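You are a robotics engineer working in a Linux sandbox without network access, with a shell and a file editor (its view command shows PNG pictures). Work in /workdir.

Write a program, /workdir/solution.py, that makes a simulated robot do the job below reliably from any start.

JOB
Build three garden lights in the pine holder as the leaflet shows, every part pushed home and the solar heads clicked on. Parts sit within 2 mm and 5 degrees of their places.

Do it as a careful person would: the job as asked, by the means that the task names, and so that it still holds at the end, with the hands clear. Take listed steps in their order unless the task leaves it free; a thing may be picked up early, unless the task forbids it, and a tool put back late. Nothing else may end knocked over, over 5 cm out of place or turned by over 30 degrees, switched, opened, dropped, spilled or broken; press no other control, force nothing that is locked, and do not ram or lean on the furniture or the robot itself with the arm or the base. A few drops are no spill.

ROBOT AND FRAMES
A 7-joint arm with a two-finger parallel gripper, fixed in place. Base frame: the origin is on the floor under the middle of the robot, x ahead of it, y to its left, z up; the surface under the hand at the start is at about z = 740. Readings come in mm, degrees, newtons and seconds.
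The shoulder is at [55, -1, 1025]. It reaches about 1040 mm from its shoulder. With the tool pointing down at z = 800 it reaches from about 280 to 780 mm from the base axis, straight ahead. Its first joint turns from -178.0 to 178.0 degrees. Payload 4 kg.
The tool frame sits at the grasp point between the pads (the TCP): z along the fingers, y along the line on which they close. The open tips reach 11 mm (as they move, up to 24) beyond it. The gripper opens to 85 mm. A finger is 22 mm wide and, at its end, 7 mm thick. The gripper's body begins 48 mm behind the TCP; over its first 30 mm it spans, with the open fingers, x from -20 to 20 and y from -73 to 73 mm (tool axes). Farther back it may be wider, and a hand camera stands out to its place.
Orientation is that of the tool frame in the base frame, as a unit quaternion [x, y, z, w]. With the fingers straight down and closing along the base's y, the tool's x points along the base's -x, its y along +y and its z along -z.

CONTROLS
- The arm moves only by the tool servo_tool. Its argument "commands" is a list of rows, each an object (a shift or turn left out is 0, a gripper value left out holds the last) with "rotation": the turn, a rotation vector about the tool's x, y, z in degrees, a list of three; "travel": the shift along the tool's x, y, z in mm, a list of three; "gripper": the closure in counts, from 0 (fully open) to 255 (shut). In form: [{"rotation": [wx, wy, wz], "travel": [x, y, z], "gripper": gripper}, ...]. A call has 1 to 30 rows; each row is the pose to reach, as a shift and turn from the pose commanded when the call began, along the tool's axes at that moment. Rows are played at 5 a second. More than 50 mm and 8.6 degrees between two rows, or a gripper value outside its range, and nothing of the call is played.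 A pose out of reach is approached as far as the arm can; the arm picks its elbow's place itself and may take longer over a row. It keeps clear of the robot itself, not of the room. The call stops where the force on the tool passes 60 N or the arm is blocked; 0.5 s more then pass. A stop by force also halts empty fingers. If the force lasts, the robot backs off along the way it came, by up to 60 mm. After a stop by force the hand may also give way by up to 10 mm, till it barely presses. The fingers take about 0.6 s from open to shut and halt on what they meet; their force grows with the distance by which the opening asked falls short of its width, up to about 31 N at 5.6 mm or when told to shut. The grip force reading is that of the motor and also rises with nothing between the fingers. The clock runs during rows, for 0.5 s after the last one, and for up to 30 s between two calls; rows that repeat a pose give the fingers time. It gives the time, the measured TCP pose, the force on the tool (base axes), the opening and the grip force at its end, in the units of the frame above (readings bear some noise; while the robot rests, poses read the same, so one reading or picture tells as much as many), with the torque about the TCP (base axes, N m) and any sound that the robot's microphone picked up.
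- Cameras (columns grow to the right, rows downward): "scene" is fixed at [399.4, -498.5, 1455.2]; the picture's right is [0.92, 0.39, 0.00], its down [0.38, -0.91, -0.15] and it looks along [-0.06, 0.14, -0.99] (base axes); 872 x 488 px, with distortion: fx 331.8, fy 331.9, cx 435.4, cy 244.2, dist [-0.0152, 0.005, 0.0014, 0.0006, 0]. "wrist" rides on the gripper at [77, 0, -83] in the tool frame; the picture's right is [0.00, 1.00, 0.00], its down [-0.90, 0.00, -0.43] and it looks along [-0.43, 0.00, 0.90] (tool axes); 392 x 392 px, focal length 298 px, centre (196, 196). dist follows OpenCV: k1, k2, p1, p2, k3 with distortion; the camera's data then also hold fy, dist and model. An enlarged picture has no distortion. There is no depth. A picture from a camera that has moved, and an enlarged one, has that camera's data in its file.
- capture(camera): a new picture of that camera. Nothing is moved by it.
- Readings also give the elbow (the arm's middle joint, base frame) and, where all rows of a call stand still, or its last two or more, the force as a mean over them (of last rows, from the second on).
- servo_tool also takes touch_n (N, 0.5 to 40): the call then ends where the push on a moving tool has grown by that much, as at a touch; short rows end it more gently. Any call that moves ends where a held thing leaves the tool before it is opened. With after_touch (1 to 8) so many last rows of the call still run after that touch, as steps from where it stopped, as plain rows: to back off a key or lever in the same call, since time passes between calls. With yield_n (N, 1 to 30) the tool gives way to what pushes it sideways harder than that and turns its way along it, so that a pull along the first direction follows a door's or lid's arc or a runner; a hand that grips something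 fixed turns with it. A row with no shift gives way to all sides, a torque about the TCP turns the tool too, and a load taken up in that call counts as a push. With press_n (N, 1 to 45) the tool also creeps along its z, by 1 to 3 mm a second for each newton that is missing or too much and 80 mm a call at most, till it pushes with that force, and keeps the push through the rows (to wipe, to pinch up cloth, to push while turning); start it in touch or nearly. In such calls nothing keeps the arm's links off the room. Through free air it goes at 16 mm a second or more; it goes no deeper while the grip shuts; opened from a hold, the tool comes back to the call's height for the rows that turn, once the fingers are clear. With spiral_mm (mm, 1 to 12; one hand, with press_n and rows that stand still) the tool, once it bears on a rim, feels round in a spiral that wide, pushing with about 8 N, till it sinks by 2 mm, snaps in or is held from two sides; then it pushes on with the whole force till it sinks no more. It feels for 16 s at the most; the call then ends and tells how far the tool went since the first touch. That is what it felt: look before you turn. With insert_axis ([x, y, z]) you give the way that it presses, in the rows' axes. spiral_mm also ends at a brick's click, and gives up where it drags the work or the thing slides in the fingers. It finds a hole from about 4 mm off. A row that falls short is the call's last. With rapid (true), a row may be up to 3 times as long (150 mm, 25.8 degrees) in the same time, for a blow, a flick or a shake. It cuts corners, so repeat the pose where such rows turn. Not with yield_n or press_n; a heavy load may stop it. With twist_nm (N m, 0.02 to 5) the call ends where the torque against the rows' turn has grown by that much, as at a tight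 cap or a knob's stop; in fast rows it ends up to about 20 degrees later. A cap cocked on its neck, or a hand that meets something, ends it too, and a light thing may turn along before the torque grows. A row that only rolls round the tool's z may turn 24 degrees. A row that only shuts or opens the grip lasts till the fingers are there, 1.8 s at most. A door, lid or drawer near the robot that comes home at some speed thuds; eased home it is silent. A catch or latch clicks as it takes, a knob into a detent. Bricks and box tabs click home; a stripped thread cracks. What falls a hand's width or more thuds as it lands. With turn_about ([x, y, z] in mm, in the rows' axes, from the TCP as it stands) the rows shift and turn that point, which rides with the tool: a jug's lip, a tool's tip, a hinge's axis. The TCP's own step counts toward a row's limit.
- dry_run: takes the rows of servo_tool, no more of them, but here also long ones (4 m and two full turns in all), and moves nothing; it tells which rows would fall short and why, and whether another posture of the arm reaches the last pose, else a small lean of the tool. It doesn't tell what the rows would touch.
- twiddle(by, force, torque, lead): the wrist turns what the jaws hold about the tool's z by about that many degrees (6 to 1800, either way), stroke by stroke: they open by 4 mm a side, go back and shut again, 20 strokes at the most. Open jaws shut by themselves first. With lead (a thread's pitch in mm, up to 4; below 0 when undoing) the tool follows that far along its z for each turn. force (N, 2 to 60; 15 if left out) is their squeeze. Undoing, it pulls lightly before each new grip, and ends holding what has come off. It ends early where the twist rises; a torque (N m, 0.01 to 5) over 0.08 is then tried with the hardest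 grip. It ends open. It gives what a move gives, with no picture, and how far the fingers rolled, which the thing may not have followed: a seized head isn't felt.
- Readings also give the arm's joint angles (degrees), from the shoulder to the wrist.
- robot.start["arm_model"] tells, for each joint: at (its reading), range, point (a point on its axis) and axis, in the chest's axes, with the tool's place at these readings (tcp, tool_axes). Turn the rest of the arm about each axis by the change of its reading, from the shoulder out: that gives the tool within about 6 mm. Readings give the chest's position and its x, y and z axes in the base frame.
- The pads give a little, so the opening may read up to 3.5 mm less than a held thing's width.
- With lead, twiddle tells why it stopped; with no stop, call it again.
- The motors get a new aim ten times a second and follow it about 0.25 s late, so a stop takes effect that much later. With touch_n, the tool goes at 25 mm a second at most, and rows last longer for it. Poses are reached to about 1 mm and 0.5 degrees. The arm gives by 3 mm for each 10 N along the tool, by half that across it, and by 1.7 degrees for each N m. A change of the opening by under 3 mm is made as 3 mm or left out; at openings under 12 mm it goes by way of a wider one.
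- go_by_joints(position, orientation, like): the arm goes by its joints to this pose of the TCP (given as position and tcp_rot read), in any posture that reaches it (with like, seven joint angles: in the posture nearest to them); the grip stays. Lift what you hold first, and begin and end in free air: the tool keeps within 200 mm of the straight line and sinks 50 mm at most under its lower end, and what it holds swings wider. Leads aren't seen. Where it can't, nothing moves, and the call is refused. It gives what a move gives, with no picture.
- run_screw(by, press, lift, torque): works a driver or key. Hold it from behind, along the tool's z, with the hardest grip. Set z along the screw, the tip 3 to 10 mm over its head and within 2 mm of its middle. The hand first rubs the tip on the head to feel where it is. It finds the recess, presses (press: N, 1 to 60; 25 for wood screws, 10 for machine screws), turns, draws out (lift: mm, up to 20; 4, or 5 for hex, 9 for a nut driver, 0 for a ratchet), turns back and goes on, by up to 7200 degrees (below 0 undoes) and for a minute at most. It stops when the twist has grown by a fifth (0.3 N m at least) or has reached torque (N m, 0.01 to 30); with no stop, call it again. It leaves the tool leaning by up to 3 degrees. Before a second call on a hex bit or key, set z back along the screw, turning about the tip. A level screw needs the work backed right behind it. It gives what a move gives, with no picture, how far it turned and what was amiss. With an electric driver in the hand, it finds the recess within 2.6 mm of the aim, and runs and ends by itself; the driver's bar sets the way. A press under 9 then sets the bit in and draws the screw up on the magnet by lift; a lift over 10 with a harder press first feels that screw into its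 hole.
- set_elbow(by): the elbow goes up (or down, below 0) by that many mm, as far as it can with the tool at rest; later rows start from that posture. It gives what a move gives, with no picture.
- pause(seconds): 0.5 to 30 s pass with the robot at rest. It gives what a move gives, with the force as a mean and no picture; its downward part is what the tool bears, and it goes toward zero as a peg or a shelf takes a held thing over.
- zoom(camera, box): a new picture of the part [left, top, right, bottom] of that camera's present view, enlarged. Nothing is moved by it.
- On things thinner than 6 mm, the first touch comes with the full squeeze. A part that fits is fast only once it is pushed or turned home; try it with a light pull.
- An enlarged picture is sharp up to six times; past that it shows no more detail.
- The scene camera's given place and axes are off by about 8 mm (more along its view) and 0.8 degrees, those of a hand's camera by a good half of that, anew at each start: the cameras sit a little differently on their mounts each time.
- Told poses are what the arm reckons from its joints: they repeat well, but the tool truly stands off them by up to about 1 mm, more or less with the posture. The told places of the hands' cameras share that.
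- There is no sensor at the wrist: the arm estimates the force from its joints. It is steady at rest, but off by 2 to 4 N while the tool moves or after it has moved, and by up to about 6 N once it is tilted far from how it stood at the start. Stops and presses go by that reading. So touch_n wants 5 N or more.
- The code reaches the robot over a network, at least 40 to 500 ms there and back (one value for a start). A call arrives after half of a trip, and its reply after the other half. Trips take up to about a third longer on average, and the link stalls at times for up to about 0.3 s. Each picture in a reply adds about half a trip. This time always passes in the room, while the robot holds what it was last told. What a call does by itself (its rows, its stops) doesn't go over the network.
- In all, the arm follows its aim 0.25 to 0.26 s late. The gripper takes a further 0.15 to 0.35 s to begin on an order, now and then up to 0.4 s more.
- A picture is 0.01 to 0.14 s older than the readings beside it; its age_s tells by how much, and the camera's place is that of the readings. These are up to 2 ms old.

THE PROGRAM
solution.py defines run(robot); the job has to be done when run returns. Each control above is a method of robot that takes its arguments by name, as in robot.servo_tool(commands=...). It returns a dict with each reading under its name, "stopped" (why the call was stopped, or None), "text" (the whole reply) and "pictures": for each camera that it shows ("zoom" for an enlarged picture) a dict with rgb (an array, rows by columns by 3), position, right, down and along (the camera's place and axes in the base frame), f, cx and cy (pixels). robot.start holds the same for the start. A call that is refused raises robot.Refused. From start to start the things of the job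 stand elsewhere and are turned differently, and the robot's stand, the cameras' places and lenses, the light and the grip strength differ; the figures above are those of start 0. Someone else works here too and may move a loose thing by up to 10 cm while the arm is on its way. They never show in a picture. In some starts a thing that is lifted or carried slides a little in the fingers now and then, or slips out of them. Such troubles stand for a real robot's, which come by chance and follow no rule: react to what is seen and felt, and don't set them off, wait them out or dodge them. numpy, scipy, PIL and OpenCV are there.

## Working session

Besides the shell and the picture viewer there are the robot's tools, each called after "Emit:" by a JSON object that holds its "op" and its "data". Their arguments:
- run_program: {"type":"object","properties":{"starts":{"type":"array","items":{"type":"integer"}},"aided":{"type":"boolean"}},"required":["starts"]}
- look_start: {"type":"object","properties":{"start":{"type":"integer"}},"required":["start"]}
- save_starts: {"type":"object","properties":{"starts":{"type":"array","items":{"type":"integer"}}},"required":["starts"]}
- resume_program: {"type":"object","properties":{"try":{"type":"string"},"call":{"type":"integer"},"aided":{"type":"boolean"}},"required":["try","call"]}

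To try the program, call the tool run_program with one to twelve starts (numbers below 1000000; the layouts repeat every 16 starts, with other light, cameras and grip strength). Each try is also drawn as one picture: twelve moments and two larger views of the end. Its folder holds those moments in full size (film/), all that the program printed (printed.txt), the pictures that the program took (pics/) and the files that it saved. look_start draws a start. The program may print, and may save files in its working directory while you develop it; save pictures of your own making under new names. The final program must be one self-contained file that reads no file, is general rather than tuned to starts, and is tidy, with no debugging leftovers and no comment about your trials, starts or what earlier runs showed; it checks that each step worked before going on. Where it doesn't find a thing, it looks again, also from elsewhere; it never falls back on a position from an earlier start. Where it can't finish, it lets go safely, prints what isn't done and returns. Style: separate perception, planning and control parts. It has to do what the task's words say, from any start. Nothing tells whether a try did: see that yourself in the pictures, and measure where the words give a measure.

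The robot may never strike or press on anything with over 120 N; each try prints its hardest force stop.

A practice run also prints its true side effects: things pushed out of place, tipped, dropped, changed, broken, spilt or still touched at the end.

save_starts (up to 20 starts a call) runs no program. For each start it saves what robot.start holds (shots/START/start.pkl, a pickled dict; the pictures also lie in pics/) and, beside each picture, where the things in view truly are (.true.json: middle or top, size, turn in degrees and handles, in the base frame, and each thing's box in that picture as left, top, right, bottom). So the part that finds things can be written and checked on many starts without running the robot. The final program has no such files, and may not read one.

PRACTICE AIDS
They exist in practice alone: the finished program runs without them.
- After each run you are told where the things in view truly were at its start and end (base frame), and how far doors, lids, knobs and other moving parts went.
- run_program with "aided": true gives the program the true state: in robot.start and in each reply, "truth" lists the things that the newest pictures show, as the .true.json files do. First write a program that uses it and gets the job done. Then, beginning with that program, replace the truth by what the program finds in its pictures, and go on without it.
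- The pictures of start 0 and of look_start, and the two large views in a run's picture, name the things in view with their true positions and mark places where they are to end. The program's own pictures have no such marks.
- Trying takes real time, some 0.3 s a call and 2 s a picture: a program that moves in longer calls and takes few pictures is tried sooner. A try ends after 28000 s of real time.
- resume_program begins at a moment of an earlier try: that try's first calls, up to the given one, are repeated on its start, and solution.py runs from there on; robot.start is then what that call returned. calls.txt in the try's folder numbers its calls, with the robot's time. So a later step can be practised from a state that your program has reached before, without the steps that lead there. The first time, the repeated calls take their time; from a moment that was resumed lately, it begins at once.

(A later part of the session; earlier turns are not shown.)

```bash
cd /workdir; cat dev/src/d*.py dev/src/e*.py
```

```text
# ======================================================================================
# Control: the arm and the gripper
# ======================================================================================

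class Setback(Exception):
    """A step did not work out. It may be tried again after a new look."""


class Arm:
    """Plays poses as servo rows and keeps track of the pose that was last commanded."""
    MOST_ROWS = 30
    TOUCH = 7.0
    GIVE = 0.3              # mm for each newton

    def __init__(self, robot, kinematics):
        self.robot, self.kinematics = robot, kinematics
        self.reading = robot.start
        self.commanded = self.pose
        self.snapped = False
        self.still = True

    @property
    def pose(self):
        return Pose(np.array(self.reading["position"], float),
                    Rotation.from_quat(self.reading["tcp_rot"]).as_matrix())

    @property
    def joints(self):
        return np.array(self.reading["joint angles"], float)

    @property
    def opening(self):
        return self.reading["opening"]

    @property
    def force(self):
        return np.array(self.reading.get("mean force", self.reading["ft_force"]), float)

    def _note(self, reading, aim):
        """Take in a reply. Tells whether the call ran to its end."""
        self.reading, self.still = reading, False
        self.snapped |= "snap" in str(reading.get("heard"))
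        whole = not reading["stopped"] and "out of reach" not in reading["text"]
        self.commanded = aim if whole else self.pose
        return whole

    def play(self, poses, opening=None, **options):
        """One servo call with a row for each pose. Tells whether it ran to its end."""
        rows = []
        for pose in poses:
            shift, turn = self.commanded.step_to(pose)
            rows.append({"travel": shift.tolist(), "rotation": turn.tolist()})
            if opening is not None:
                rows[-1]["gripper"] = round(255 * (1 - min(opening / FULL_OPENING, 1.0)))
        try:
            return self._note(self.robot.servo_tool(commands=rows, **options), poses[-1])
        except self.robot.Refused as refusal:
            raise Setback("a move was refused") from refusal

    def follow(self, route, step=35.0, **options):
        """Go along a route through free air, easing in and out."""
        route = [self.commanded] + list(route)
        lengths = [max(norm(shift) / step, norm(turn) / 7.0, 1e-6)
                   for shift, turn in (a.step_to(b) for a, b in zip(route, route[1:]))]
        marks = np.concatenate([[0.0], np.cumsum(lengths)])
        count = int(marks[-1]) + 3
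        pace = np.minimum(np.minimum(np.arange(count), np.arange(count)[::-1]) + 1, 3)
        places = np.interp(np.cumsum(pace) / pace.sum() * marks[-1], marks, range(len(route)))
        poses = [route[int(at)].towards(route[int(at) + 1], at % 1) for at in places[:-1]]
        poses += [route[-1]] * 2
        for first in range(0, len(poses), self.MOST_ROWS):
            if not self.play(poses[first:first + self.MOST_ROWS], **options):
                return False
        self.commanded = self.commanded.towards(self.pose, 0.5)
        return True

    def swing(self, joints):
        """Go to a posture by the joints, or along the same way by rows if that is refused."""
        way = [self.kinematics.forward(stop) for stop in np.linspace(self.joints, joints, 12)[1:]]
        pose = way[-1]
        try:
            reading = self.robot.go_by_joints(
                position=pose.p.tolist(), like=joints.tolist(),
                orientation=Rotation.from_matrix(pose.R).as_quat().tolist())
        except self.robot.Refused:
            return self.follow(way)
        return self._note(reading, pose)

    def settle(self):
        """Let the arm come to rest, so that its reading holds for the next pictures."""
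        if not self.still:
            self._note(self.robot.pause(seconds=0.5), self.commanded)
            self.still = True

    def align(self, pose, within):
        """Creep down onto a pose that is close by, taking out the sideways error on the way."""
        for share in (0.45, 0.55, 1, 1, 1, 1):
            self.settle()
            stage = pose.moved((1 - share) * (self.pose.p[2] - pose.p[2]) * UP)
            shift, turn = self.pose.step_to(stage)
            miss = pose.p - self.pose.p
            if norm(miss[:2]) < within and abs(miss[2]) < 1.2 and norm(turn) < 0.6:
                break
            aim = Pose(self.commanded.apply(shift), self.commanded.R @ rotation(turn))
            self.play(subdivide([self.commanded, aim], 4, 3) + [aim])

    def lower(self, depth, step):
        """Go straight down until something is touched. Tells whether the way was free."""
        step = max(step, depth / (self.MOST_ROWS - 2))
        poses = subdivide([self.commanded, self.commanded.moved(-depth * UP)], step, 5)
        return self.play(poses + poses[-1:], touch_n=self.TOUCH)

    def press(self, line, floor, force, rest):
        """Push down a plumb line until it snaps, the force is up by so much or at the floor."""
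        snapped = self.snapped
        for _ in range(14):
            missing = force - (self.force[2] - rest)
            if missing < 1 or self.pose.p[2] < floor or self.snapped != snapped:
                break
            shift = 0.8 * (line - self.pose.p) * LEVEL - min(0.5 + self.GIVE * missing, 3.5) * UP
            aim = self.commanded.moved(shift)
            if not self.play([self.commanded.towards(aim, 0.5), aim, aim]):
                break
        self.play([Pose(self.pose.p, self.commanded.R)] * 2)

    def set_opening(self, opening):
        self.play([self.commanded] * 3, opening=opening)


# ======================================================================================
# The job
# ======================================================================================

class Builder:
    """Works through the leaflet: each kind of part goes onto all lights before the next."""
    LOOKOUTS = ((540, 30), (560, 40), (430, 15))     # distance from the shoulder, lean
    LOOKOUT_HEIGHT = 1170.0
    GAP = 9.0               # between a held part and what it goes on, while lining up
    HOME = 1.0              # a part that stands no higher than this over its seat is home
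    PUSHES = (30, 36, 42)
    TRIES = 14              # for each part, the looks after setbacks counted in

    def __init__(self, robot):
        self.robot = robot
        self.kinematics = Kinematics(robot.start)
        self.arm = Arm(robot, self.kinematics)
        self.eyes = Eyes(robot, self.arm)
        self.bench = self.planner = self.bearings = None
        self.held = None

    # ---- Moving about ----

    def lookout(self, direction, distance, lean):
        x, y, _ = self.kinematics.shoulder + distance * heading(direction)
        return Pose(np.array([x, y, self.LOOKOUT_HEIGHT]), tool_axes(direction, lean))

    def direction_of(self, place):
        return bearing(place - self.kinematics.shoulder)

    def travel(self, goal, opening=None):
        """Go to a pose by a clear route, and there change the opening if one is given."""
        obstacles = self.planner.obstacles() if self.planner else Obstacles([], [])
        body = Body(self.kinematics, max(self.arm.opening, opening or 0), self.held)
        route = plan_route(self.arm.joints, goal, body, obstacles)
        if route is None:
            raise Setback("there is no clear way")
        if not all(self.arm.swing(joints) for joints in route):
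            raise Setback("the arm was stopped on its way")
        if opening is not None and abs(opening - self.arm.opening) > 3:
            self.arm.set_opening(opening)

    def rise(self, height):
        if not self.arm.follow([self.kinematics.drawn_in(self.arm.commanded.moved(height * UP))],
                               step=20):
            raise Setback("the arm could not rise")

    # ---- Looking round ----

    def sweep(self, distance, lean):
        """Stop at lookouts all along the table and give the view from each."""
        directions = np.linspace(self.bearings[0] + 12, self.bearings[1] - 12, 5)
        if self.direction_of(self.arm.pose.p) > directions[2]:
            directions = directions[::-1]
        for direction in directions:
            self.travel(self.lookout(direction, distance, lean), FULL_OPENING)
            yield self.eyes.wide()

    def find_bench(self):
        """Find the table and the holder, and calibrate the hand camera on the holder."""
        shoulder = self.kinematics.shoulder
        scene = self.robot.capture(camera="scene")["pictures"]["scene"]
        self.bearings = table_bearings(View(scene), shoulder)
        if self.bearings is None:
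            self.bearings = bearing(scene["position"] - shoulder) + np.array([-60, 60])
        ready = self.lookout(self.direction_of(self.arm.pose.p), 480, 15)
        self.arm.swing(self.kinematics.nearest_joints(ready))
        views = []
        for distance, lean in self.LOOKOUTS:
            views += self.sweep(distance, lean)
            holes = find_holder(views)
            if holes is not None:
                break
        else:
            raise Setback("the holder was not found")
        pictures = [view.picture for view in views]
        for yaw, lean in ((-90, 0), (0, 25), (90, 0)):
            axes = tool_axes(bearing(holes[1] - shoulder) + yaw, lean)
            self.travel(Pose(holes[1] - axes @ CAMERA.apply(280 * UP), axes))
            pictures.append(self.eyes.wide().picture)
        calibration = calibrate(pictures, holes)
        if calibration is None:
            raise Setback("the holder's holes were not seen well enough")
        self.eyes.mount, holes = calibration
        self.bench = Bench(holes)
        self.bench.map_out([View(view.picture, self.eyes.mount) for view in views], shoulder)
        self.planner = Planner(self.kinematics, self.bench)

    def survey(self):
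        """Find all loose parts afresh, from further lookouts while some are missing."""
        self.travel(self.lookout(self.direction_of(self.arm.pose.p), *self.LOOKOUTS[0]))
        self.bench.loose = []
        for distance, lean in self.LOOKOUTS:
            views, doubtful = [], []
            for view in self.sweep(distance, lean):
                views.append(view)
                doubtful += self.eyes.scan(self.bench, view)
            self.eyes.puzzle_out(self.bench, doubtful)
            if not self.bench.lacking(self.bench.parts):
                break
            self.bench.map_out(views, self.kinematics.shoulder)

    def look_round(self, place):
        """Find the loose parts near a place afresh, and all of them if one is then missing."""
        self.travel(self.lookout(self.direction_of(place), *self.LOOKOUTS[0]), FULL_OPENING)
        self.bench.loose = [part for part in self.bench.loose
                            if norm((part.middle - place)[:2]) > 150]
        self.eyes.puzzle_out(self.bench, self.eyes.scan(self.bench, self.eyes.wide()))
        if self.bench.lacking(self.bench.parts):
            self.survey()

    # ---- Taking a part ----

    def approach(self, light):
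        """Go over the part that is to be taken next, and give the grasp as seen from there."""
        for _ in range(4):
            grasp = self.planner.next_grasp(light)
            if grasp is None:
                raise Setback(f"no {light.needs.name} can be taken")
            self.travel(self.planner.over(grasp.pose), grasp.part.shape.free_opening)
            self.bench.forget(grasp.part)
            part = self.eyes.locate(grasp.part)
            if part is None or norm(part.waist - grasp.part.waist) > 3:
                part = self.eyes.find_near(self.bench, grasp.part)
            if part is None:
                break
            self.bench.note(part)
            if norm(part.waist - grasp.part.waist) < 3 and part.axis @ grasp.part.axis > 0.99:
                return Hold(grasp.cost, pose_with(grasp.held, part, grasp.pose.R[:, 1]), part)
        raise Setback(f"the {grasp.part.shape.name} is not where it was")

    def fetch(self, light):
        """Take a part for a light and lift it."""
        grasp = self.approach(light)
        shape = grasp.part.shape
        self.arm.follow([grasp.pose.moved(45 * UP)])
        self.arm.align(grasp.pose.moved(40 * UP), within=1.5)
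        if not self.arm.lower(40, 5):
            raise Setback(f"the fingers met something beside the {shape.name}")
        self.arm.align(grasp.pose, within=0.9)
        seen = self.eyes.locate(grasp.part)
        if seen is None or norm(seen.waist - grasp.part.waist) > 4.5:
            raise Setback(f"the {shape.name} is not between the fingers")
        held = grasp.part.carried_by(self.arm.pose.inverse())
        self.arm.set_opening(0)
        if abs(self.arm.opening - shape.width) > 6:
            self.arm.set_opening(shape.free_opening)
            raise Setback(f"the fingers did not close on the {shape.name}")
        self.held = held
        self.bench.forget(grasp.part)
        self.rise(self.planner.HOVER)

    def is_holding(self):
        return self.held is not None and self.arm.opening > 8

    def check_hold(self):
        if not self.is_holding():
            raise Setback(f"the {self.held.shape.name} is not in the fingers")

    def look_at_held(self):
        """Measure how the part sits in the fingers now. Gives the view if it was made out."""
        self.check_hold()
        seen, view = self.eyes.in_hand(self.held)
        self.held = seen or self.held
        return view if seen else None

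    # ---- Fitting a part ----

    def squaring_yaw(self, view):
        """A yaw at which the stripes of the held head run across the holder, as in the leaflet."""
        upright = pose_for(self.held, Part(HEAD, ORIGIN.p, UP), 0)
        return self.bench.yaw + 90 - bearing(upright.R @ stripe_direction(view, self.held))

    def choose_seating(self, light):
        """How to set the held part on a light."""
        view = self.look_at_held()
        if self.held.shape is HEAD and view is not None:
            yaw = self.squaring_yaw(view)
            return self.planner.seating(self.held, light, (yaw, yaw + 180))
        return self.planner.seating(self.held, light)

    def insert(self, light, yaw):
        """Line the held part up over a light and lower it. Tells whether it has gone in."""
        seat = light.seat()
        shape = seat.shape
        start = seat.moved((shape.overlap + self.GAP) * UP)
        self.travel(pose_for(self.held, start.moved(12 * UP), yaw))
        for nudge in [0 * X] * 2 + [1.3 * heading(yaw + 60 * i) for i in (0, 3, 1, 4, 2, 5)]:
            view = self.look_at_held()
            if view is None:
                break
            if shape is HEAD:
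                yaw += np.clip(wrap(self.squaring_yaw(view) - yaw, 180), -15, 15)
            self.arm.align(pose_for(self.held, start.moved(nudge), yaw),
                           0.45 if shape in (LENS, HEAD) else 0.9)
            line, rest = self.arm.pose.p, self.arm.force[2]
            home = self.planner.seating_pose(self.held, light, yaw).p[2]
            self.arm.lower(line[2] - home - 0.6 * shape.tight, 2.0)
            if self.arm.pose.p[2] - home < shape.caught:
                if shape.tight:
                    self.arm.press(line, home - 2, 26, rest)
                return True
            self.rise(line[2] - self.arm.commanded.p[2])
        return False

    def let_go(self):
        self.arm.set_opening(self.held.shape.free_opening)
        self.held = None
        self.rise(self.planner.HOVER)

    def lay_over(self, light):
        """Lay the held part on the table so that it can be taken in a better way."""
        hold = self.planner.lay_over(self.held, light)
        if hold.cost == np.inf:
            raise Setback(f"there is no place to lay the {self.held.shape.name} down")
        self.travel(self.planner.over(hold.pose))
        self.look_at_held()
        pose = pose_for(self.held, hold.part, yaw_of(hold.pose))
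        self.arm.follow([pose.moved(15 * UP)])
        self.arm.lower(15, 1.5)
        self.bench.note(hold.part)
        self.let_go()

    def fingertips_on(self, light):
        """The next part of a light as if held under the fingertips, and the yaw to push it at."""
        opening, height = light.needs.shoulder
        tips = Part(light.needs, (tip_reach(opening) + height) * UP, -UP)
        return tips, yaw_of(self.planner.seating(tips, light).pose)

    def push_home(self, light, part, force):
        """Push a part down on its light with the fingertips. Tells how proud it then feels."""
        tips, yaw = self.fingertips_on(light)
        touching = pose_for(tips, replace(part, axis=UP), yaw)
        home = pose_for(tips, light.seat(), yaw).p[2]
        self.bench.note(part)
        self.travel(touching.moved(45 * UP), part.shape.shoulder[0])
        self.bench.forget(part)
        self.arm.follow([touching.moved(20 * UP)])
        self.arm.align(touching.moved(self.GAP * UP), within=0.9)
        line, rest = self.arm.pose.p, self.arm.force[2]
        self.arm.lower(self.GAP + 3, 1.5)
        self.arm.press(line, home - 3, force, rest)
        proud = self.arm.pose.p[2] - home
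        self.rise(self.planner.HOVER - 15)
        self.arm.set_opening(FULL_OPENING)
        return proud

    def finish(self, light, part):
        """See that the part on a light is home, pushing it if need be, and enter it as done."""
        seat, felt = light.seat(), np.inf
        shape = seat.shape
        for force in self.PUSHES + (None,):
            if part is None:
                raise Setback(f"the {shape.name} is not on the light")
            seen = part.foot[2] - seat.foot[2]
            clicked = shape is not HEAD or self.arm.snapped or force is None
            if min(seen, felt) < (self.HOME if shape.tight else 4) and clicked:
                sight = part.waist - self.arm.pose.apply(CAMERA.p)
                part = part.moved(-seen * sight / min(sight[2], -0.7 * norm(sight)))
                light.parts.append(seat if shape is SPIKE else part)
                return
            if force is not None:
                felt = self.push_home(light, part, force if shape.tight else force / 3)
                part = self.eyes.on_light(light)
        raise Setback(f"the {shape.name} does not go home")

    def inspect(self, light):
        """Look at a light from close by for the part that it needs next."""
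        tips, yaw = self.fingertips_on(light)
        lift = light.needs.overlap + 60
        self.travel(pose_for(tips, light.seat(), yaw).moved(lift * UP), FULL_OPENING)
        return self.eyes.on_light(light)

    def add_part(self, light):
        """Fetch a part and fit it on a light, or lay it where it can be taken better."""
        if self.held is None:
            self.fetch(light)
        seating = self.choose_seating(light) if self.held.shape is light.needs else None
        self.arm.snapped = False
        if seating is None or seating.cost == np.inf:
            self.lay_over(light)
        elif self.insert(light, yaw_of(seating.pose)):
            self.let_go()
            self.finish(light, self.eyes.on_light(light))
        else:
            self.lay_over(light)
            if light.parts:
                light.parts.pop()
                self.finish(light, self.inspect(light))

    # ---- The whole job ----

    def advance(self):
        if self.bench is None:
            self.find_bench()
            self.survey()
        else:
            self.add_part(self.planner.next_light())

    def recover(self):
        """After a setback, see what the hand holds, what is on a light by it and how things lie."""
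        self.arm.settle()
        if self.bench is None or self.is_holding():
            return
        self.held, place = None, self.arm.pose.p
        self.rise(np.clip(1100 - place[2], 1, self.planner.HOVER))
        for light in self.bench.lights:
            if light.needs is not None and norm((place - light.hole)[:2]) < 45:
                part = self.inspect(light)
                if part is not None:
                    return self.finish(light, part)
        self.look_round(place)

    def withdraw(self):
        """Put down whatever is still held and take the hand clear of the work."""
        if self.is_holding():
            self.lay_over(self.planner.next_light())
        self.travel(self.lookout(self.direction_of(self.arm.pose.p), *self.LOOKOUTS[-1]),
                    FULL_OPENING)

    def undone(self):
        """A line for each part that is not on its light yet."""
        counts = [len(light.parts) for light in self.bench.lights] if self.bench else [0] * 3
        return [f"the {shape.name} of light {number}"
                for number, count in enumerate(counts, 1) for shape in STEPS[count:]]

    def attempt(self, step):
        """Take a step. Tells whether it worked."""
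        try:
            step()
        except Setback as setback:
            print(f"Setback: {setback}.")
            return False
        return True

    def build(self):
        tries, worked = Counter(), True
        while self.undone() and tries[len(self.undone())] < self.TRIES:
            tries[len(self.undone())] += 1
            worked = self.attempt(self.advance if worked else self.recover)
        if not any(self.attempt(self.withdraw) for _ in range(3)):
            print("Not done: the hand is not clear of the work.")
        print(f"Not done: {', '.join(self.undone())}." if self.undone() else "The lights are built.")


def run(robot):
    Builder(robot).build()
```

```bash
cd /workdir; cat dev/src/c*.py
```

```text
# ======================================================================================
# Planning: reach, clearance, routes and grasps
# ======================================================================================

class Kinematics:
    """The arm with its elbow up, which leaves six joints and a closed solution."""
    FLIP = np.diag([-1.0, -1.0, 1.0])
    SPARE = np.array([5.0, 5.0, 0.0, 3.0, 5.0, 5.0, 12.0])
    SWING = np.array([55.0, 50.0, 50.0, 60.0, 90.0, 80.0, 120.0])       # the most in one go

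    def __init__(self, start):
        model = start["arm_model"]
        points = np.array(model["point"])
        self.shoulder = np.array([*points[0, :2], points[1, 2]]) + start["chest position"]
        self.upper = norm(points[3] - points[1])
        self.fore = norm(points[5] - points[3])
        self.hand = norm(model["tcp"] - points[5])
        self.limits = np.array(model["range"])[:, 1] - self.SPARE
        self.longest = self.upper + self.fore - 7.0

    def wrist(self, pose):
        return pose.p - self.hand * pose.R[:, 2]

    def elbow(self, joints):
        return self.shoulder + rot_z(joints[0]) @ rot_y(joints[1]) @ UP * self.upper

    def forward(self, joints):
        forearm = rot_z(joints[0]) @ rot_y(joints[1]) @ rot_z(-joints[2]) @ rot_y(joints[3])
        axes = forearm @ rot_z(-joints[4]) @ rot_y(joints[5]) @ rot_z(-joints[6]) @ self.FLIP
        return Pose(self.elbow(joints) + self.fore * forearm[:, 2] + self.hand * axes[:, 2], axes)

    def nearest_joints(self, pose):
        """Joint angles for a pose, in range or not."""
        arm = self.wrist(pose) - self.shoulder
        cosine = (arm @ arm - self.upper ** 2 - self.fore ** 2) / (2 * self.upper * self.fore)
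        bend = acos(min(1.0, max(-1.0, cosine)))
        pitch = (atan2(hypot(arm[0], arm[1]), arm[2])
                 - atan2(self.fore * sin(bend), self.upper + self.fore * cos(bend)))
        rest = (rot_z(bearing(arm)) @ rot_y(degrees(pitch + bend))).T @ pose.R @ self.FLIP
        roll = wrap(bearing(rest[:, 2]), 180.0)
        rest = rot_z(-roll) @ rest
        nod = degrees(atan2(rest[0, 2], rest[2, 2]))
        spin = bearing((rot_y(-nod) @ rest)[:, 0])
        return np.array([bearing(arm), degrees(pitch), 0.0, degrees(bend), -roll, nod, -spin])

    def joints(self, pose):
        """Joint angles for a pose, or None if it is out of reach."""
        if norm(self.wrist(pose) - self.shoulder) > self.longest + 0.5:
            return None
        joints = self.nearest_joints(pose)
        return joints if np.all(np.abs(joints) <= self.limits) else None

    def drawn_in(self, pose):
        """The pose, shifted level towards the shoulder if it lies too far out."""
        arm = self.wrist(pose) - self.shoulder
        excess = hypot(arm[0], arm[1]) - sqrt(max(self.longest ** 2 - arm[2] ** 2, 0.0))
        return pose.moved(-max(excess, 0.0) * heading(bearing(arm)))

    def swings(self, first, last):
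        """Postures on the way to another. The wrist is rolled level where it bends through."""
        stops = [first, last]
        if first[5] * last[5] < 0:
            straight = first + (last - first) * first[5] / (first[5] - last[5])
            if abs(straight[4]) > 35:
                stops.insert(1, np.array([*straight[:4], 0.0, 0.0, straight[4] + straight[6]]))
        postures = []
        for a, b in zip(stops, stops[1:]):
            postures += list(np.linspace(a, b, int(np.max(np.abs(b - a) / self.SWING)) + 2)[1:])
        return postures


class Obstacles:
    """The table with the boxes and round parts on it, for telling clearances."""

    def __init__(self, boxes, parts):
        self.boxes = list(boxes)
        self.middles = np.array([part.middle for part in parts]).reshape(-1, 3)
        self.axes = np.array([part.axis for part in parts]).reshape(-1, 3)
        self.radii = np.array([part.shape.radius for part in parts])
        self.halves = np.array([part.shape.length / 2 for part in parts])

    def clearance(self, spheres):
        """The least gap between the spheres and the things on the table."""
        points, gaps = spheres[:, :3], np.full(len(spheres), 500.0)
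        for box in self.boxes:
            beyond = np.abs((points - box.pose.p) @ box.pose.R) - box.half
            gaps = np.minimum(gaps, self._distance(beyond))
        if len(self.radii):
            offsets = points[:, None] - self.middles
            along = np.einsum("ijk,jk->ij", offsets, self.axes)
            across = np.sqrt(np.abs(np.einsum("ijk,ijk->ij", offsets, offsets) - along ** 2))
            beyond = np.stack([across - self.radii, np.abs(along) - self.halves], axis=-1)
            gaps = np.minimum(gaps, self._distance(beyond).min(axis=1))
        return float((gaps - spheres[:, 3]).min())

    @staticmethod
    def _distance(beyond):
        return norm(np.maximum(beyond, 0.0), axis=-1) + np.minimum(beyond.max(axis=-1), 0.0)


class Body:
    """What moves with the tool: the hand at an opening and the part that it holds."""

    def __init__(self, kinematics, opening, held=None):
        self.kinematics = kinematics
        self.spheres = hand_spheres(round(opening))
        if held is not None:
            ends = held.rings(10)
            skin = np.concatenate([ends, (ends[1:] + ends[:-1]) / 2]).reshape(-1, 3)
            self.spheres = np.vstack([self.spheres, np.column_stack([skin, np.ones(len(skin))])])

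    def clearance(self, joints, obstacles):
        """The least gap to anything. The table's height is sure, so its gap counts more."""
        pose = self.kinematics.forward(joints)
        forearm = np.linspace(self.kinematics.wrist(pose), self.kinematics.elbow(joints), 8)
        spheres = np.block([[pose.apply(self.spheres[:, :3]), self.spheres[:, 3:]],
                            [forearm, np.full((8, 1), 46.0)]])
        over_table = spheres[:, 2] - spheres[:, 3] - TABLE_Z
        over_table *= np.where(spheres[:, 3] > 1, 1.0, 10.0)
        return min(obstacles.clearance(spheres), over_table.min())

    def cost(self, poses, obstacles):
        """How awkward the worst of some poses is; infinite if one is out of reach or too tight."""
        worst = 0.0
        for pose in poses:
            joints = self.kinematics.joints(pose)
            gap = -1.0 if joints is None else self.clearance(joints, obstacles)
            if gap < 2.5:
                return np.inf
            bend, roll, nod, spin = np.abs(joints[3:])
            worst = max(worst, max(22 - gap, 0) ** 2 / 6 + max(30 - bend, bend - 138, 0)
                        + max(roll - 50, 0) + max(nod - 105, 0) + max(15 - nod, 0) * roll / 40
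                        + 0.04 * spin + max(spin - 125, 0))
        return worst


class Route:
    """A way by the joints from a posture through some poses, with the gaps along it."""
    STEP = np.array([1.2, 1.2, 2.0, 1.5, 3.0, 2.5, 6.0])

    def __init__(self, posture, stops, body, obstacles):
        kinematics = body.kinematics
        self.stops, self.postures = stops, [posture]
        for stop in stops:
            joints = kinematics.nearest_joints(kinematics.drawn_in(stop))
            joints = np.clip(joints, -kinematics.limits - 2, kinematics.limits + 2)
            self.postures += kinematics.swings(self.postures[-1], joints)
        self.gaps = np.array([
            body.clearance(joints, obstacles) for a, b in zip(self.postures, self.postures[1:])
            for joints in np.linspace(a, b, int(np.max(np.abs(b - a) / self.STEP)) + 2)])
        self.risk = np.exp(-self.gaps / 3).sum()

    def keeps(self, gap):
        """Whether it keeps so far from everything, or about as far as its ends do."""
        return self.gaps.min() >= min(self.gaps[0], self.gaps[-1], gap) - 2.0


def plan_route(posture, goal, body, obstacles):
    """The postures along a clear way to a pose, or None.

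    The lowest clear way up, across and down is taken. Failing that, the highest one is bent
    here and there for as long as that helps.
    """
    start = body.kinematics.forward(posture)
    low, high = sorted((start.p[2], goal.p[2]))
    for height in np.arange(low, max(high, 1130) + 36, 35):
        tops = [end.moved((height - end.p[2]) * UP) for end in (start, goal) if height > end.p[2]]
        route = Route(posture, tops + [goal], body, obstacles)
        if route.keeps(25):
            return route.postures[1:]
    stops = [start.towards(tops[0], 0.3), *tops, goal.towards(tops[1], 0.3), goal]
    route, dice = Route(posture, stops, body, obstacles), np.random.default_rng(0)
    for index in [0, 1, 2, 3] * 40:
        if route.keeps(15):
            break
        stops = list(route.stops)
        stops[index] = Pose(stops[index].p + dice.normal(0, 20, 3),
                            rotation(dice.normal(0, 7, 3)) @ stops[index].R)
        route = min(route, Route(posture, stops, body, obstacles), key=lambda way: way.risk)
    return route.postures[1:] if route.keeps(5) else None


@dataclass(frozen=True, eq=False)
class Hold:
    """A pose of the tool with a part between the fingers."""
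    cost: float
    pose: Pose
    part: Part

    @property
    def held(self):
        """The part in the tool frame."""
        return self.part.carried_by(self.pose.inverse())


def pad_point(part, axes):
    """Where on the pads a part's waist is to sit (tool frame), for a tool with these axes."""
    tip = tip_reach(part.shape.width - 2)
    down, along = -UP @ axes, part.axis @ axes
    if part.shape is SPIKE:
        x, depth = 5.0 * np.sign(along[0]), 8.5
    else:
        x, depth = 0.0, 13.0
    room = part.waist[2] - part.lowest - 2.5 - abs(down[1]) * (part.shape.free_opening / 2 + 7)

    def deepest(x):
        return (room - abs(down[0]) * PAD_HALF_WIDTH + down[0] * x) / down[2]

    if part.shape is not SPIKE and deepest(x) < depth:
        x = np.clip(14 * down[0], -5.5, 5.5)
    depth = min(depth, deepest(x))
    return np.array([x, 0.0, tip - depth]) if depth > 4 else None


def pose_with(held, part, closing):
    """The tool pose that puts a held part in a place, with the fingers closing along a line."""
    def frame(axis, side):
        side = unit(side - (side @ axis) * axis)
        return np.column_stack([np.cross(side, axis), side, axis])

    axes = frame(part.axis, closing) @ frame(held.axis, Y).T
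    return Pose(part.foot - axes @ held.foot, axes)


def pose_for(held, part, yaw):
    """The same, with the fingers level and the camera's side towards yaw."""
    return pose_with(held, part, heading(yaw - 90))


def yaw_of(pose):
    return bearing(pose.R[:, 1]) + 90


class Planner:
    """Chooses how to grip a part and how to set it in its place."""
    HOVER = 80.0
    CLOSE = 110.0           # within this of a light, the light is in the hand's way
    DEAD_END = 1000.0       # the cost of laying a part so that it cannot go straight on
    YAWS = np.arange(0, 360, 15)

    def __init__(self, kinematics, bench):
        self.kinematics, self.bench = kinematics, bench

    def obstacles(self, without=()):
        parts = [part for part in self.bench.parts if not any(part is other for other in without)]
        return Obstacles(self.bench.furniture + self.bench.trays, parts)

    def over(self, pose, height=HOVER):
        return self.kinematics.drawn_in(pose.moved(height * UP))

    def way_up(self, pose):
        return [pose, self.over(pose, self.HOVER / 2), self.over(pose)]

    def grasps(self, part, without=()):
        """The ways to take a part, the easiest first."""
        if 4 < part.tilt < 176:
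            yaws = bearing(part.axis) + np.array([0, 180])
            choices = product(yaws, range(-60, 61, 3), (0, -10, 10, -20, 20))
        else:
            choices = product(self.YAWS, range(-21, 50, 7), (0,))
        body = Body(self.kinematics, part.shape.free_opening)
        obstacles = self.obstacles([part, *without])
        holds = []
        for yaw, lean, roll in choices:
            axes = rotation(roll * part.axis) @ tool_axes(yaw, lean)
            point = pad_point(part, axes)
            if point is not None:
                pose = Pose(part.waist - axes @ point, axes)
                cost = body.cost(self.way_up(pose), obstacles)
                cost += 0.3 * abs(lean) + 0.004 * lean ** 2 + 4 * abs(roll)
                holds.append(Hold(cost, pose, part))
        return sorted((hold for hold in holds if hold.cost < np.inf), key=lambda hold: hold.cost)

    def seating_pose(self, held, light, yaw):
        """Where to let go of a held part: at home, or as deep as the fingers can follow it."""
        pose = pose_for(held, light.seat(), yaw)
        pads = hand_spheres(round(held.shape.width))
        lowest = pose.apply(pads[pads[:, 3] == 0, :3])[:, 2].min()
        return pose.moved(max(light.hole[2] + 4 - lowest, 0.0) * UP)

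    def seating(self, held, light, yaws=YAWS, without=()):
        """The easiest way to set a held part on a light; its cost is infinite if none works."""
        body = Body(self.kinematics, held.shape.free_opening)
        obstacles = self.obstacles([*light.parts[-1:], *without])
        holds = []
        for yaw in yaws:
            pose = self.seating_pose(held, light, yaw)
            cost = body.cost([pose, pose.moved(self.HOVER * UP)], obstacles)
            lean = angle_between(pose.R[:, 2], -UP)
            holds.append(Hold(cost + 0.004 * lean ** 2, pose, held.carried_by(pose)))
        return min(holds, key=lambda hold: hold.cost)

    def direct_grasp(self, part, light, without=()):
        """The easiest grasp from which a part can go straight onto a light, or None."""
        best, seatings = Hold(np.inf, None, part), {}
        for grasp in self.grasps(part, without):
            if grasp.cost > best.cost:
                break
            key = tuple(grasp.held.axis.round(2))
            if key not in seatings:
                seatings[key] = self.seating(grasp.held, light, without=[part, *without]).cost
            if grasp.cost + seatings[key] < best.cost:
                best = replace(grasp, cost=grasp.cost + seatings[key])
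        return best if best.cost < np.inf else None

    def free_places(self, without=()):
        """A few places on the table that have room round them and are easy to reach."""
        obstacles = self.obstacles(without)

        def drawback(place):
            room = obstacles.clearance(np.array([[*place[:2], TABLE_Z + 10, 0.0]]))
            return 0.3 * abs(norm((place - self.kinematics.shoulder)[:2]) - 560) - min(room, 130)

        places = []
        for place in sorted(self.bench.places, key=drawback)[:60]:
            if all(norm(place - other) > 70 for other in places):
                places.append(place)
        return places[:6]

    def set_downs(self, held, tilt, places, without=()):
        """The ways to lay a held part on the table at a tilt, the easiest first."""
        body = Body(self.kinematics, held.shape.free_opening)
        obstacles = self.obstacles(without)
        holds = []
        for place, yaw, flip in product(places, self.YAWS, (0, 180) if tilt % 180 else (0,)):
            part = resting(held.shape, tilt, yaw, TABLE_Z).moved(place)
            pose = pose_for(held, part, yaw + flip)
            room = obstacles.clearance(np.array([[*part.middle, held.shape.length / 2 + 20]]))
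            if pose.R[2, 2] < -0.45 and room > 10:
                holds.append(Hold(body.cost(self.way_up(pose), obstacles), pose, part))
        return sorted((hold for hold in holds if hold.cost < np.inf), key=lambda hold: hold.cost)

    def lay_over(self, held, light, without=()):
        """Where best to lay a held part down, so that it can be taken anew for a light."""
        later = Planner(self.kinematics, self.bench.ahead(held.shape))
        light = later.bench.lights[self.bench.lights.index(light)]
        places = later.free_places(without)
        best = Hold(np.inf, None, held)
        for tilt in held.shape.rests:
            if tilt > 0 or held.shape is not REFLECTOR:
                for hold in self.set_downs(held, tilt, places, without)[:40:3]:
                    if hold.cost < best.cost - 30:
                        after = later.direct_grasp(hold.part, light, without)
                        cost = hold.cost + (after.cost if after else self.DEAD_END)
                        if cost < best.cost:
                            best = replace(hold, cost=cost)
        return best

    def roundabout_grasp(self, part, light):
        """The easiest grasp from which a part can be laid over for a light, or None."""
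        tried = set()
        for grasp in self.grasps(part):
            key = tuple((grasp.held.axis * 4).round())
            if key not in tried and self.lay_over(grasp.held, light, [part]).cost < self.DEAD_END:
                return grasp
            tried.add(key)
        return None

    def will_be_hemmed_in(self, part):
        """Whether the lights will leave no good grasp on a part by the time that it is needed."""
        later = Planner(self.kinematics, self.bench.ahead(part.shape))
        return (self.bench.distance_to_lights(part.middle) < self.CLOSE
                and all(grasp.cost > 70 for grasp in later.grasps(part)))

    def next_grasp(self, light):
        """What to take next for a light, or None. Parts close to the lights go first."""
        parts = [part for part in self.bench.loose if part.shape is light.needs]
        in_danger = [part for part in self.bench.loose
                     if part not in parts and self.will_be_hemmed_in(part)]
        for plan, choice in ((self.roundabout_grasp, in_danger), (self.direct_grasp, parts),
                             (self.roundabout_grasp, parts)):
            grasps = [grasp for grasp in (plan(part, light) for part in choice) if grasp]
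            if grasps:
                return min(grasps, key=lambda grasp: (
                    min(self.bench.distance_to_lights(grasp.part.middle), self.CLOSE), grasp.cost))
        return None

    def next_light(self):
        """Of the lights that are least far on, the one farthest from the parts that they need."""
        def rank(light):
            places = [part.middle for part in self.bench.loose if part.shape is light.needs]
            return len(light.parts), -sum(norm(light.hole - place) for place in places)

        return min(self.bench.lights, key=rank)
```

```bash
cd /workdir; cat dev/rp.py dev/dbg.py dev/wrap_drop.py dev/ed.py dev/sm.sh dev/ln.sh; ls; ls runs 2>/dev/null | tail -20
```

```text
"""rp.py kinds shape runs: replay Eyes methods on stored pictures against truth"""
from te import *
class FE(Eyes):
    def __init__(s,d,m): s.d,s.mount=d,m
    def close_up(s,place,reach,in_tool=False): return mkview(s.d,s.mount,in_tool)
def curl(l):
    L=Light(l.hole);L.parts=[cur(p) for p in l.parts];return L
def conv(x): return cur(x) if isinstance(x,Part) else curl(x) if isinstance(x,Light) else x
Q=[];r0=Matcher.refine
def rf(s,*a): r=r0(s,*a);Q.append(r);return r
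Matcher.refine=rf
def replay(kinds,shape,R):
  for run in runs(R):
    P={d['n']:d for d in load(run)};E=events(run)
    for e0,(name,n,m,a,r) in zip(E,E[1:]):
        if name not in kinds: continue
        a=[conv(x) for x in a];sh=a[0].shape if isinstance(a[0],Part) else a[0].needs
        if shape not in sh.name: continue
        d=P[n];Q.clear();r=getattr(FE(d,m),name)(*a);r=r[0] if isinstance(r,tuple) else r
        if r is None: yield run,n,name,sh,None,max(q.quality for q in Q),0,0;continue
        q=[x.quality for x in Q if x.part is r][0]
        w=r.carried_by(pose_of(d)) if name=='in_hand' else r;t=truth_of(d,w)
        if t is not None and (name!='in_hand' or d['read']['opening']<sh.width+5): yield run,n,name,sh,w.middle-t['centre'],q,w.tilt,t.get('tilt')
if __name__=='__main__':
    D=collections.defaultdict(list)
    for run,n,name,sh,e,q,tl,tt in replay(sys.argv[1].split(','),sys.argv[2],sys.argv[3:]):
        if e is None or abs(e).max()>1.6: print(run,n,name,sh.name,e,'q%.2f tilt %.0f/%s'%(q,tl,tt))
        if e is not None: D[name,sh.name].append([*e,q])
    for k in sorted(D): A=np.array(D[k]);print(*k,len(A),'mean',A[:,:3].mean(0),'sd',A[:,:3].std(0),'q',np.percentile(A[:,3],[0,50]))
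"""dev instrumentation: logs what perception and planning return"""
import core,numpy as np,time,pickle,traceback
from core import *
from rec import Rec
np.set_printoptions(precision=1,suppress=True,linewidth=200)
MAXREC=7
def fmt(x):
    if isinstance(x,Part): return f'<{x.shape.name.split()[-1]} m{x.middle} t{x.tilt:.1f} y{bearing(x.axis):.0f}>'
    if isinstance(x,Hold): return f'<hold c{x.cost:.0f} {fmt(x.pose)} {fmt(x.part)}>'
    if isinstance(x,Pose): return f'<{x.p} yaw{wrap(yaw_of(x)):.0f} lean{degrees(atan2(x.R[2,0],-x.R[2,2])):.0f}>'
    if isinstance(x,Match): return f'q{x.quality:.2f}{fmt(x.part)}'
    if isinstance(x,Light): return f'<light{x.hole} {len(x.parts)}>'
    if isinstance(x,(View,Bench)): return ''
    if isinstance(x,(tuple,list)): return ' '.join(fmt(y) for y in x)
    return str(x)
def instrument(R):
    ev=open('events.pkl','wb');best=[]
    def wrapm(cls,name,pre=False):
        f=getattr(cls,name,None)
        if f is None: return
        def g(self,*a,**k):
            if name=='recover':
                R.rec=R.__dict__.get('rec',0)+1
                if R.rec>MAXREC: raise RuntimeError('too many setbacks')
            if pre: R.say('>>',name,fmt(a))
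            if cls is Eyes: R.tag=name;best.clear()
            t=time.process_time()
            try: r=f(self,*a,**k)
            except Setback as e: R.say('!!',name,e);raise
            if not pre or r is not None:
                ex=''
                if cls is Eyes:
                    b=sorted(best,key=lambda m:-m.quality)
                    ex=' '.join(f'{m.part.shape.name.split()[-1]}{m.part.tilt:.0f}:{m.quality:.2f}' for m in b[:3])
                    pickle.dump((name,R.n,self.mount,a,r[0] if isinstance(r,tuple) else r),ev);ev.flush()
                R.say('  =',name,fmt(a),'->',fmt(r),ex,f'{time.process_time()-t:.1f}s')
            if name in('survey','look_round'): R.say('   loose',fmt(self.bench.loose))
            if name=='find_bench': R.mount=self.eyes.mount;R.say('   mount',self.eyes.mount.round(2).tolist(),fmt(self.bench.lights))
            return r
        setattr(cls,name,g)
    f0=Matcher.fit
    def fit(s,*a,**k): r=f0(s,*a,**k);best.append(r);return r
    Matcher.fit=fit
    fi=core.identify
    def ident(bench,view,place,shapes,toppled):
        best.clear();t=time.process_time();r=fi(bench,view,place,shapes,toppled)
        b=sorted(best,key=lambda m:-m.quality)
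        R.say('  = identify',toppled,place,'->',fmt(r),' '.join(f'{m.part.shape.name.split()[-1]}{m.part.tilt:.0f}:{m.quality:.2f}' for m in b[:3]),f'{time.process_time()-t:.1f}s')
        pickle.dump(('identify',view.picture['n'],R.mount,(place,toppled),r.part if r.quality>.48 else None),ev);ev.flush()
        return r
    core.identify=ident
    for n in 'locate in_hand on_light find_near'.split(): wrapm(Eyes,n)
    for n in 'find_bench survey look_round fetch insert lay_over push_home finish recover choose_seating let_go inspect withdraw travel_'.split(): wrapm(Builder,n,True)
    wrapm(Planner,'next_grasp')
def go(robot,fn=None):
    R=Rec(robot);instrument(R)
    try: (fn or core.run)(R)
    except Exception: traceback.print_exc(file=R.f);print(traceback.format_exc()[-400:])
    R.say('END real',round(time.time()-R.t0),'sim',R.last['time_s'])
def drop_harness(plan):
    """dev only: plan = {(shape name, nth fetch): when}; opens the fingers to stage a slip"""
    count={};f0=Builder.fetch;t0=Builder.travel;st={}
    def slip(s):
        s.robot.say('%% DROP',fmt(s.arm.pose));s.arm.set_opening(s.held.shape.width+14);s.arm.set_opening(0)
    def fetch(s,l):
        f0(s,l);k=s.held.shape.name.split()[-1];count[k]=count.get(k,0)+1;st['w']=plan.get((k,count[k]))
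        if st['w']=='lift': st['w']=None;slip(s)
    def travel(s,goal,opening=None):
        if st.get('w') is not None and s.held is not None:
            w=st.pop('w');r=[s.arm.joints]+plan_route(s.arm.joints,goal,Body(s.kinematics,s.arm.opening,s.held),s.planner.obstacles())
            d=np.cumsum([0]+[norm(s.kinematics.forward(a).p-s.kinematics.forward(b).p) for a,b in zip(r,r[1:])]);i=np.searchsorted(d,w*d[-1])
            for j in r[1:i]: s.arm.swing(j)
            s.arm.swing(r[i-1]+(r[i]-r[i-1])*(w*d[-1]-d[i-1])/(d[i]-d[i-1]));slip(s);raise Setback('staged slip')
        t0(s,goal,opening)
    Builder.fetch=fetch;Builder.travel=travel
import sys; sys.path.insert(0,'/workdir/dev')
import dbg,numpy as np
def run(robot):
    g=np.random.default_rng(int(robot.start['pictures']['wrist']['rgb'].sum()))
    plan={(k,int(g.integers(1,4))):('lift' if g.random()<.3 else g.uniform(.1,.9)) for k in g.choice('spike stem base lens head'.split(),2,replace=False)}
    print(plan);dbg.MAXREC=9;dbg.drop_harness(plan);dbg.go(robot)
def sub(p,*pairs):
    s=open(p).read()
    for a,b in pairs:
        assert s.count(a)==1,(p,a,s.count(a))
        s=s.replace(a,b)
    open(p,'w').write(s)
def between(p,a,b,new):
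    s=open(p).read();i=s.index(a);j=s.index(b,i) if b else len(s)
    open(p,'w').write(s[:i]+new+s[j:])
A,B,C,D,E=['/workdir/dev/src/'+n+'.py' for n in 'a_geometry b_perception c_planning d_control e_job'.split()]
# sm.sh runprefix: summary of runs
for d in /workdir/runs/$1*/; do echo "== $(basename $d) parts $(grep -c 'on_light.*-> <' $d/log.txt) snaps $(grep -c snap $d/log.txt) $(grep END $d/log.txt)"; grep -n '!!\|>> push_home\|>> lay_over\|thud\|Error\|out of reach' $d/log.txt | sed -E 's/<light[^>]*>//; s/ F \[.*q \[[^]]*\]//' | cut -c1-${2:-170}; done
# ln.sh run from to : condensed raw lines
sed -n "$2,$3p" /workdir/runs/$1/log.txt | grep -v 'pause\|^>> choose' | sed -E 's/<light[^>]*>//; s/servo_ comma=/r/; s/ t [0-9.]+ \[/ [/; s/ g [0-9.]+ q/ q/; s/(in_hand) <[^>]*> ->/\1/; s/, /,/g; s/ +/ /g' | cut -c1-${4:-150}
dev
pics
runs
shots
solution.py
start0
016_start28
016_start29
016_start30
016_start31
017_start3
017_start34
017_start36
017_start37
017_start39
017_start45
017_start46
017_start47
018_start48
018_start49
018_start54
018_start56
018_start57
018_start58
018_start59
018_start60
```

```bash
cd /workdir/dev; nproc; cat te.py; time python rp.py in_hand '' 017 018 2>&1 | grep -v '017_start34\|017_start46' | cut -c1-150
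```

```text
2
"""te.py kinds shape runs: perception vs truth"""
from shp import *
def truth_of(d,p):
    T=[t for t in d['truth'] or [] if t['name']==p.shape.name]
    return min(T,key=lambda t:norm(p.middle-t['centre']),default=None)
def runs(A): return [g.split('/')[-1] for a in A for g in sorted(glob.glob(f'../runs/{a}*'))]
if __name__=='__main__':
  for run in runs(sys.argv[3:]):
    P={d['n']:d for d in load(run)};print(run);last=None
    for name,n,m,a,r in events(run):
        if name not in sys.argv[1].split(',') or r is None or sys.argv[2] not in r.shape.name: continue
        d=P[n];w=lambda p:cur(p).carried_by(pose_of(d)) if name=='in_hand' else cur(p)
        t=truth_of(d,w(r))
        if t is None: print(n,'no truth');continue
        e=w(r).middle-t['centre']
        if last is not None and norm(last-t['centre'])<20: continue
        last=np.array(t['centre'])
        print(' ',n,name,r.shape.name.split()[-1],'err',e.round(1),'prior err',(w(a[0]).middle-t['centre']).round(1) if isinstance(a[0],Part) else '','tilt %.0f/%s'%(w(r).tilt,t.get('tilt')),t['size'],d['read']['opening'])
017_start3 90 in_hand ground spike [-1.74 -1.54  0.6 ] q0.82 tilt 1/1
017_start3 283 in_hand steel stem [ 0.19 -0.17  2.  ] q0.79 tilt 0/0
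017_start3 286 in_hand steel stem [-0.14 -0.79  2.81] q0.83 tilt 1/0
017_start37 82 in_hand ground spike [-0.07  0.57 -2.  ] q0.77 tilt 1/2
017_start37 274 in_hand steel stem [-0.38 -1.63 -0.59] q0.81 tilt 0/0
017_start37 320 in_hand reflector base [-1.63 -0.17  0.1 ] q0.73 tilt 0/0
017_start37 592 in_hand solar head [-1.64 -0.75 -0.04] q0.86 tilt 0/0
018_start54 723 in_hand solar head [-0.92 -1.45 -2.1 ] q0.70 tilt 7/1
018_start56 591 in_hand ribbed lens [0.2  0.84 1.65] q0.69 tilt 0/0
018_start57 502 in_hand ribbed lens [-2.21  2.49 -1.96] q0.68 tilt 3/0
018_start59 86 in_hand ground spike [ 6.21  5.11 -6.95] q0.69 tilt 11/4
018_start59 92 in_hand ground spike [ 4.79  4.16 -8.55] q0.71 tilt 2/9
018_start59 100 in_hand ground spike [ 5.18  3.83 -7.66] q0.75 tilt 1/8
018_start59 106 in_hand ground spike [ 5.85  4.38 -7.27] q0.71 tilt 0/9
018_start59 112 in_hand ground spike [ 5.86  4.22 -7.8 ] q0.74 tilt 0/9
018_start59 118 in_hand ground spike [ 6.23  5.18 -7.69] q0.70 tilt 0/9
018_start59 124 in_hand ground spike [ 6.06  5.3  -6.91] q0.72 tilt 0/10
018_start59 132 in_hand ground spike [ 7.46  4.87 -7.27] q0.71 tilt 0/12
018_start59 144 in_hand ground spike [ -1.7   -5.6  -10.18] q0.79 tilt 85/96
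018_start59 249 in_hand ground spike [-1.76  0.6  -0.45] q0.77 tilt 0/1
018_start59 548 in_hand ribbed lens [-3.4  -1.22 -2.8 ] q0.71 tilt 3/0
018_start59 563 in_hand ribbed lens [-3.52 -1.81 -2.51] q0.72 tilt 0/3
018_start59 567 in_hand ribbed lens [-3.51 -1.17 -2.69] q0.71 tilt 0/3
018_start59 582 in_hand ribbed lens [-3.49 -0.91 -2.5 ] q0.72 tilt 1/3
018_start59 588 in_hand ribbed lens [-3.47 -1.49 -3.08] q0.71 tilt 0/3
018_start59 594 in_hand ribbed lens [-3.4  -1.75 -2.8 ] q0.72 tilt 0/3
018_start59 600 in_hand ribbed lens [-3.58 -0.81 -3.2 ] q0.70 tilt 0/3
018_start59 606 in_hand ribbed lens [-3.13 -1.22 -2.51] q0.70 tilt 0/3
018_start59 622 in_hand ribbed lens [-3.65  0.54 -2.47] q0.71 tilt 0/3
in_hand ground spike 106 mean [ 0.32  0.37 -0.57] sd [1.77 1.46 2.32] q [0.67 0.8 ]
in_hand reflector base 99 mean [-0.    0.21 -0.26] sd [0.57 0.48 0.59] q [0.5  0.75]
in_hand ribbed lens 107 mean [-0.32  0.03 -0.07] sd [1.09 0.6  1.01] q [0.66 0.75]
in_hand solar head 98 mean [-0.15  0.21 -0.05] sd [0.59 0.48 0.62] q [0.7  0.84]
in_hand steel stem 96 mean [-0.22  0.22 -0.24] sd [0.56 0.54 0.83] q [0.74 0.82]
real	1m55.658s
user	1m55.122s
sys	0m0.644s
```

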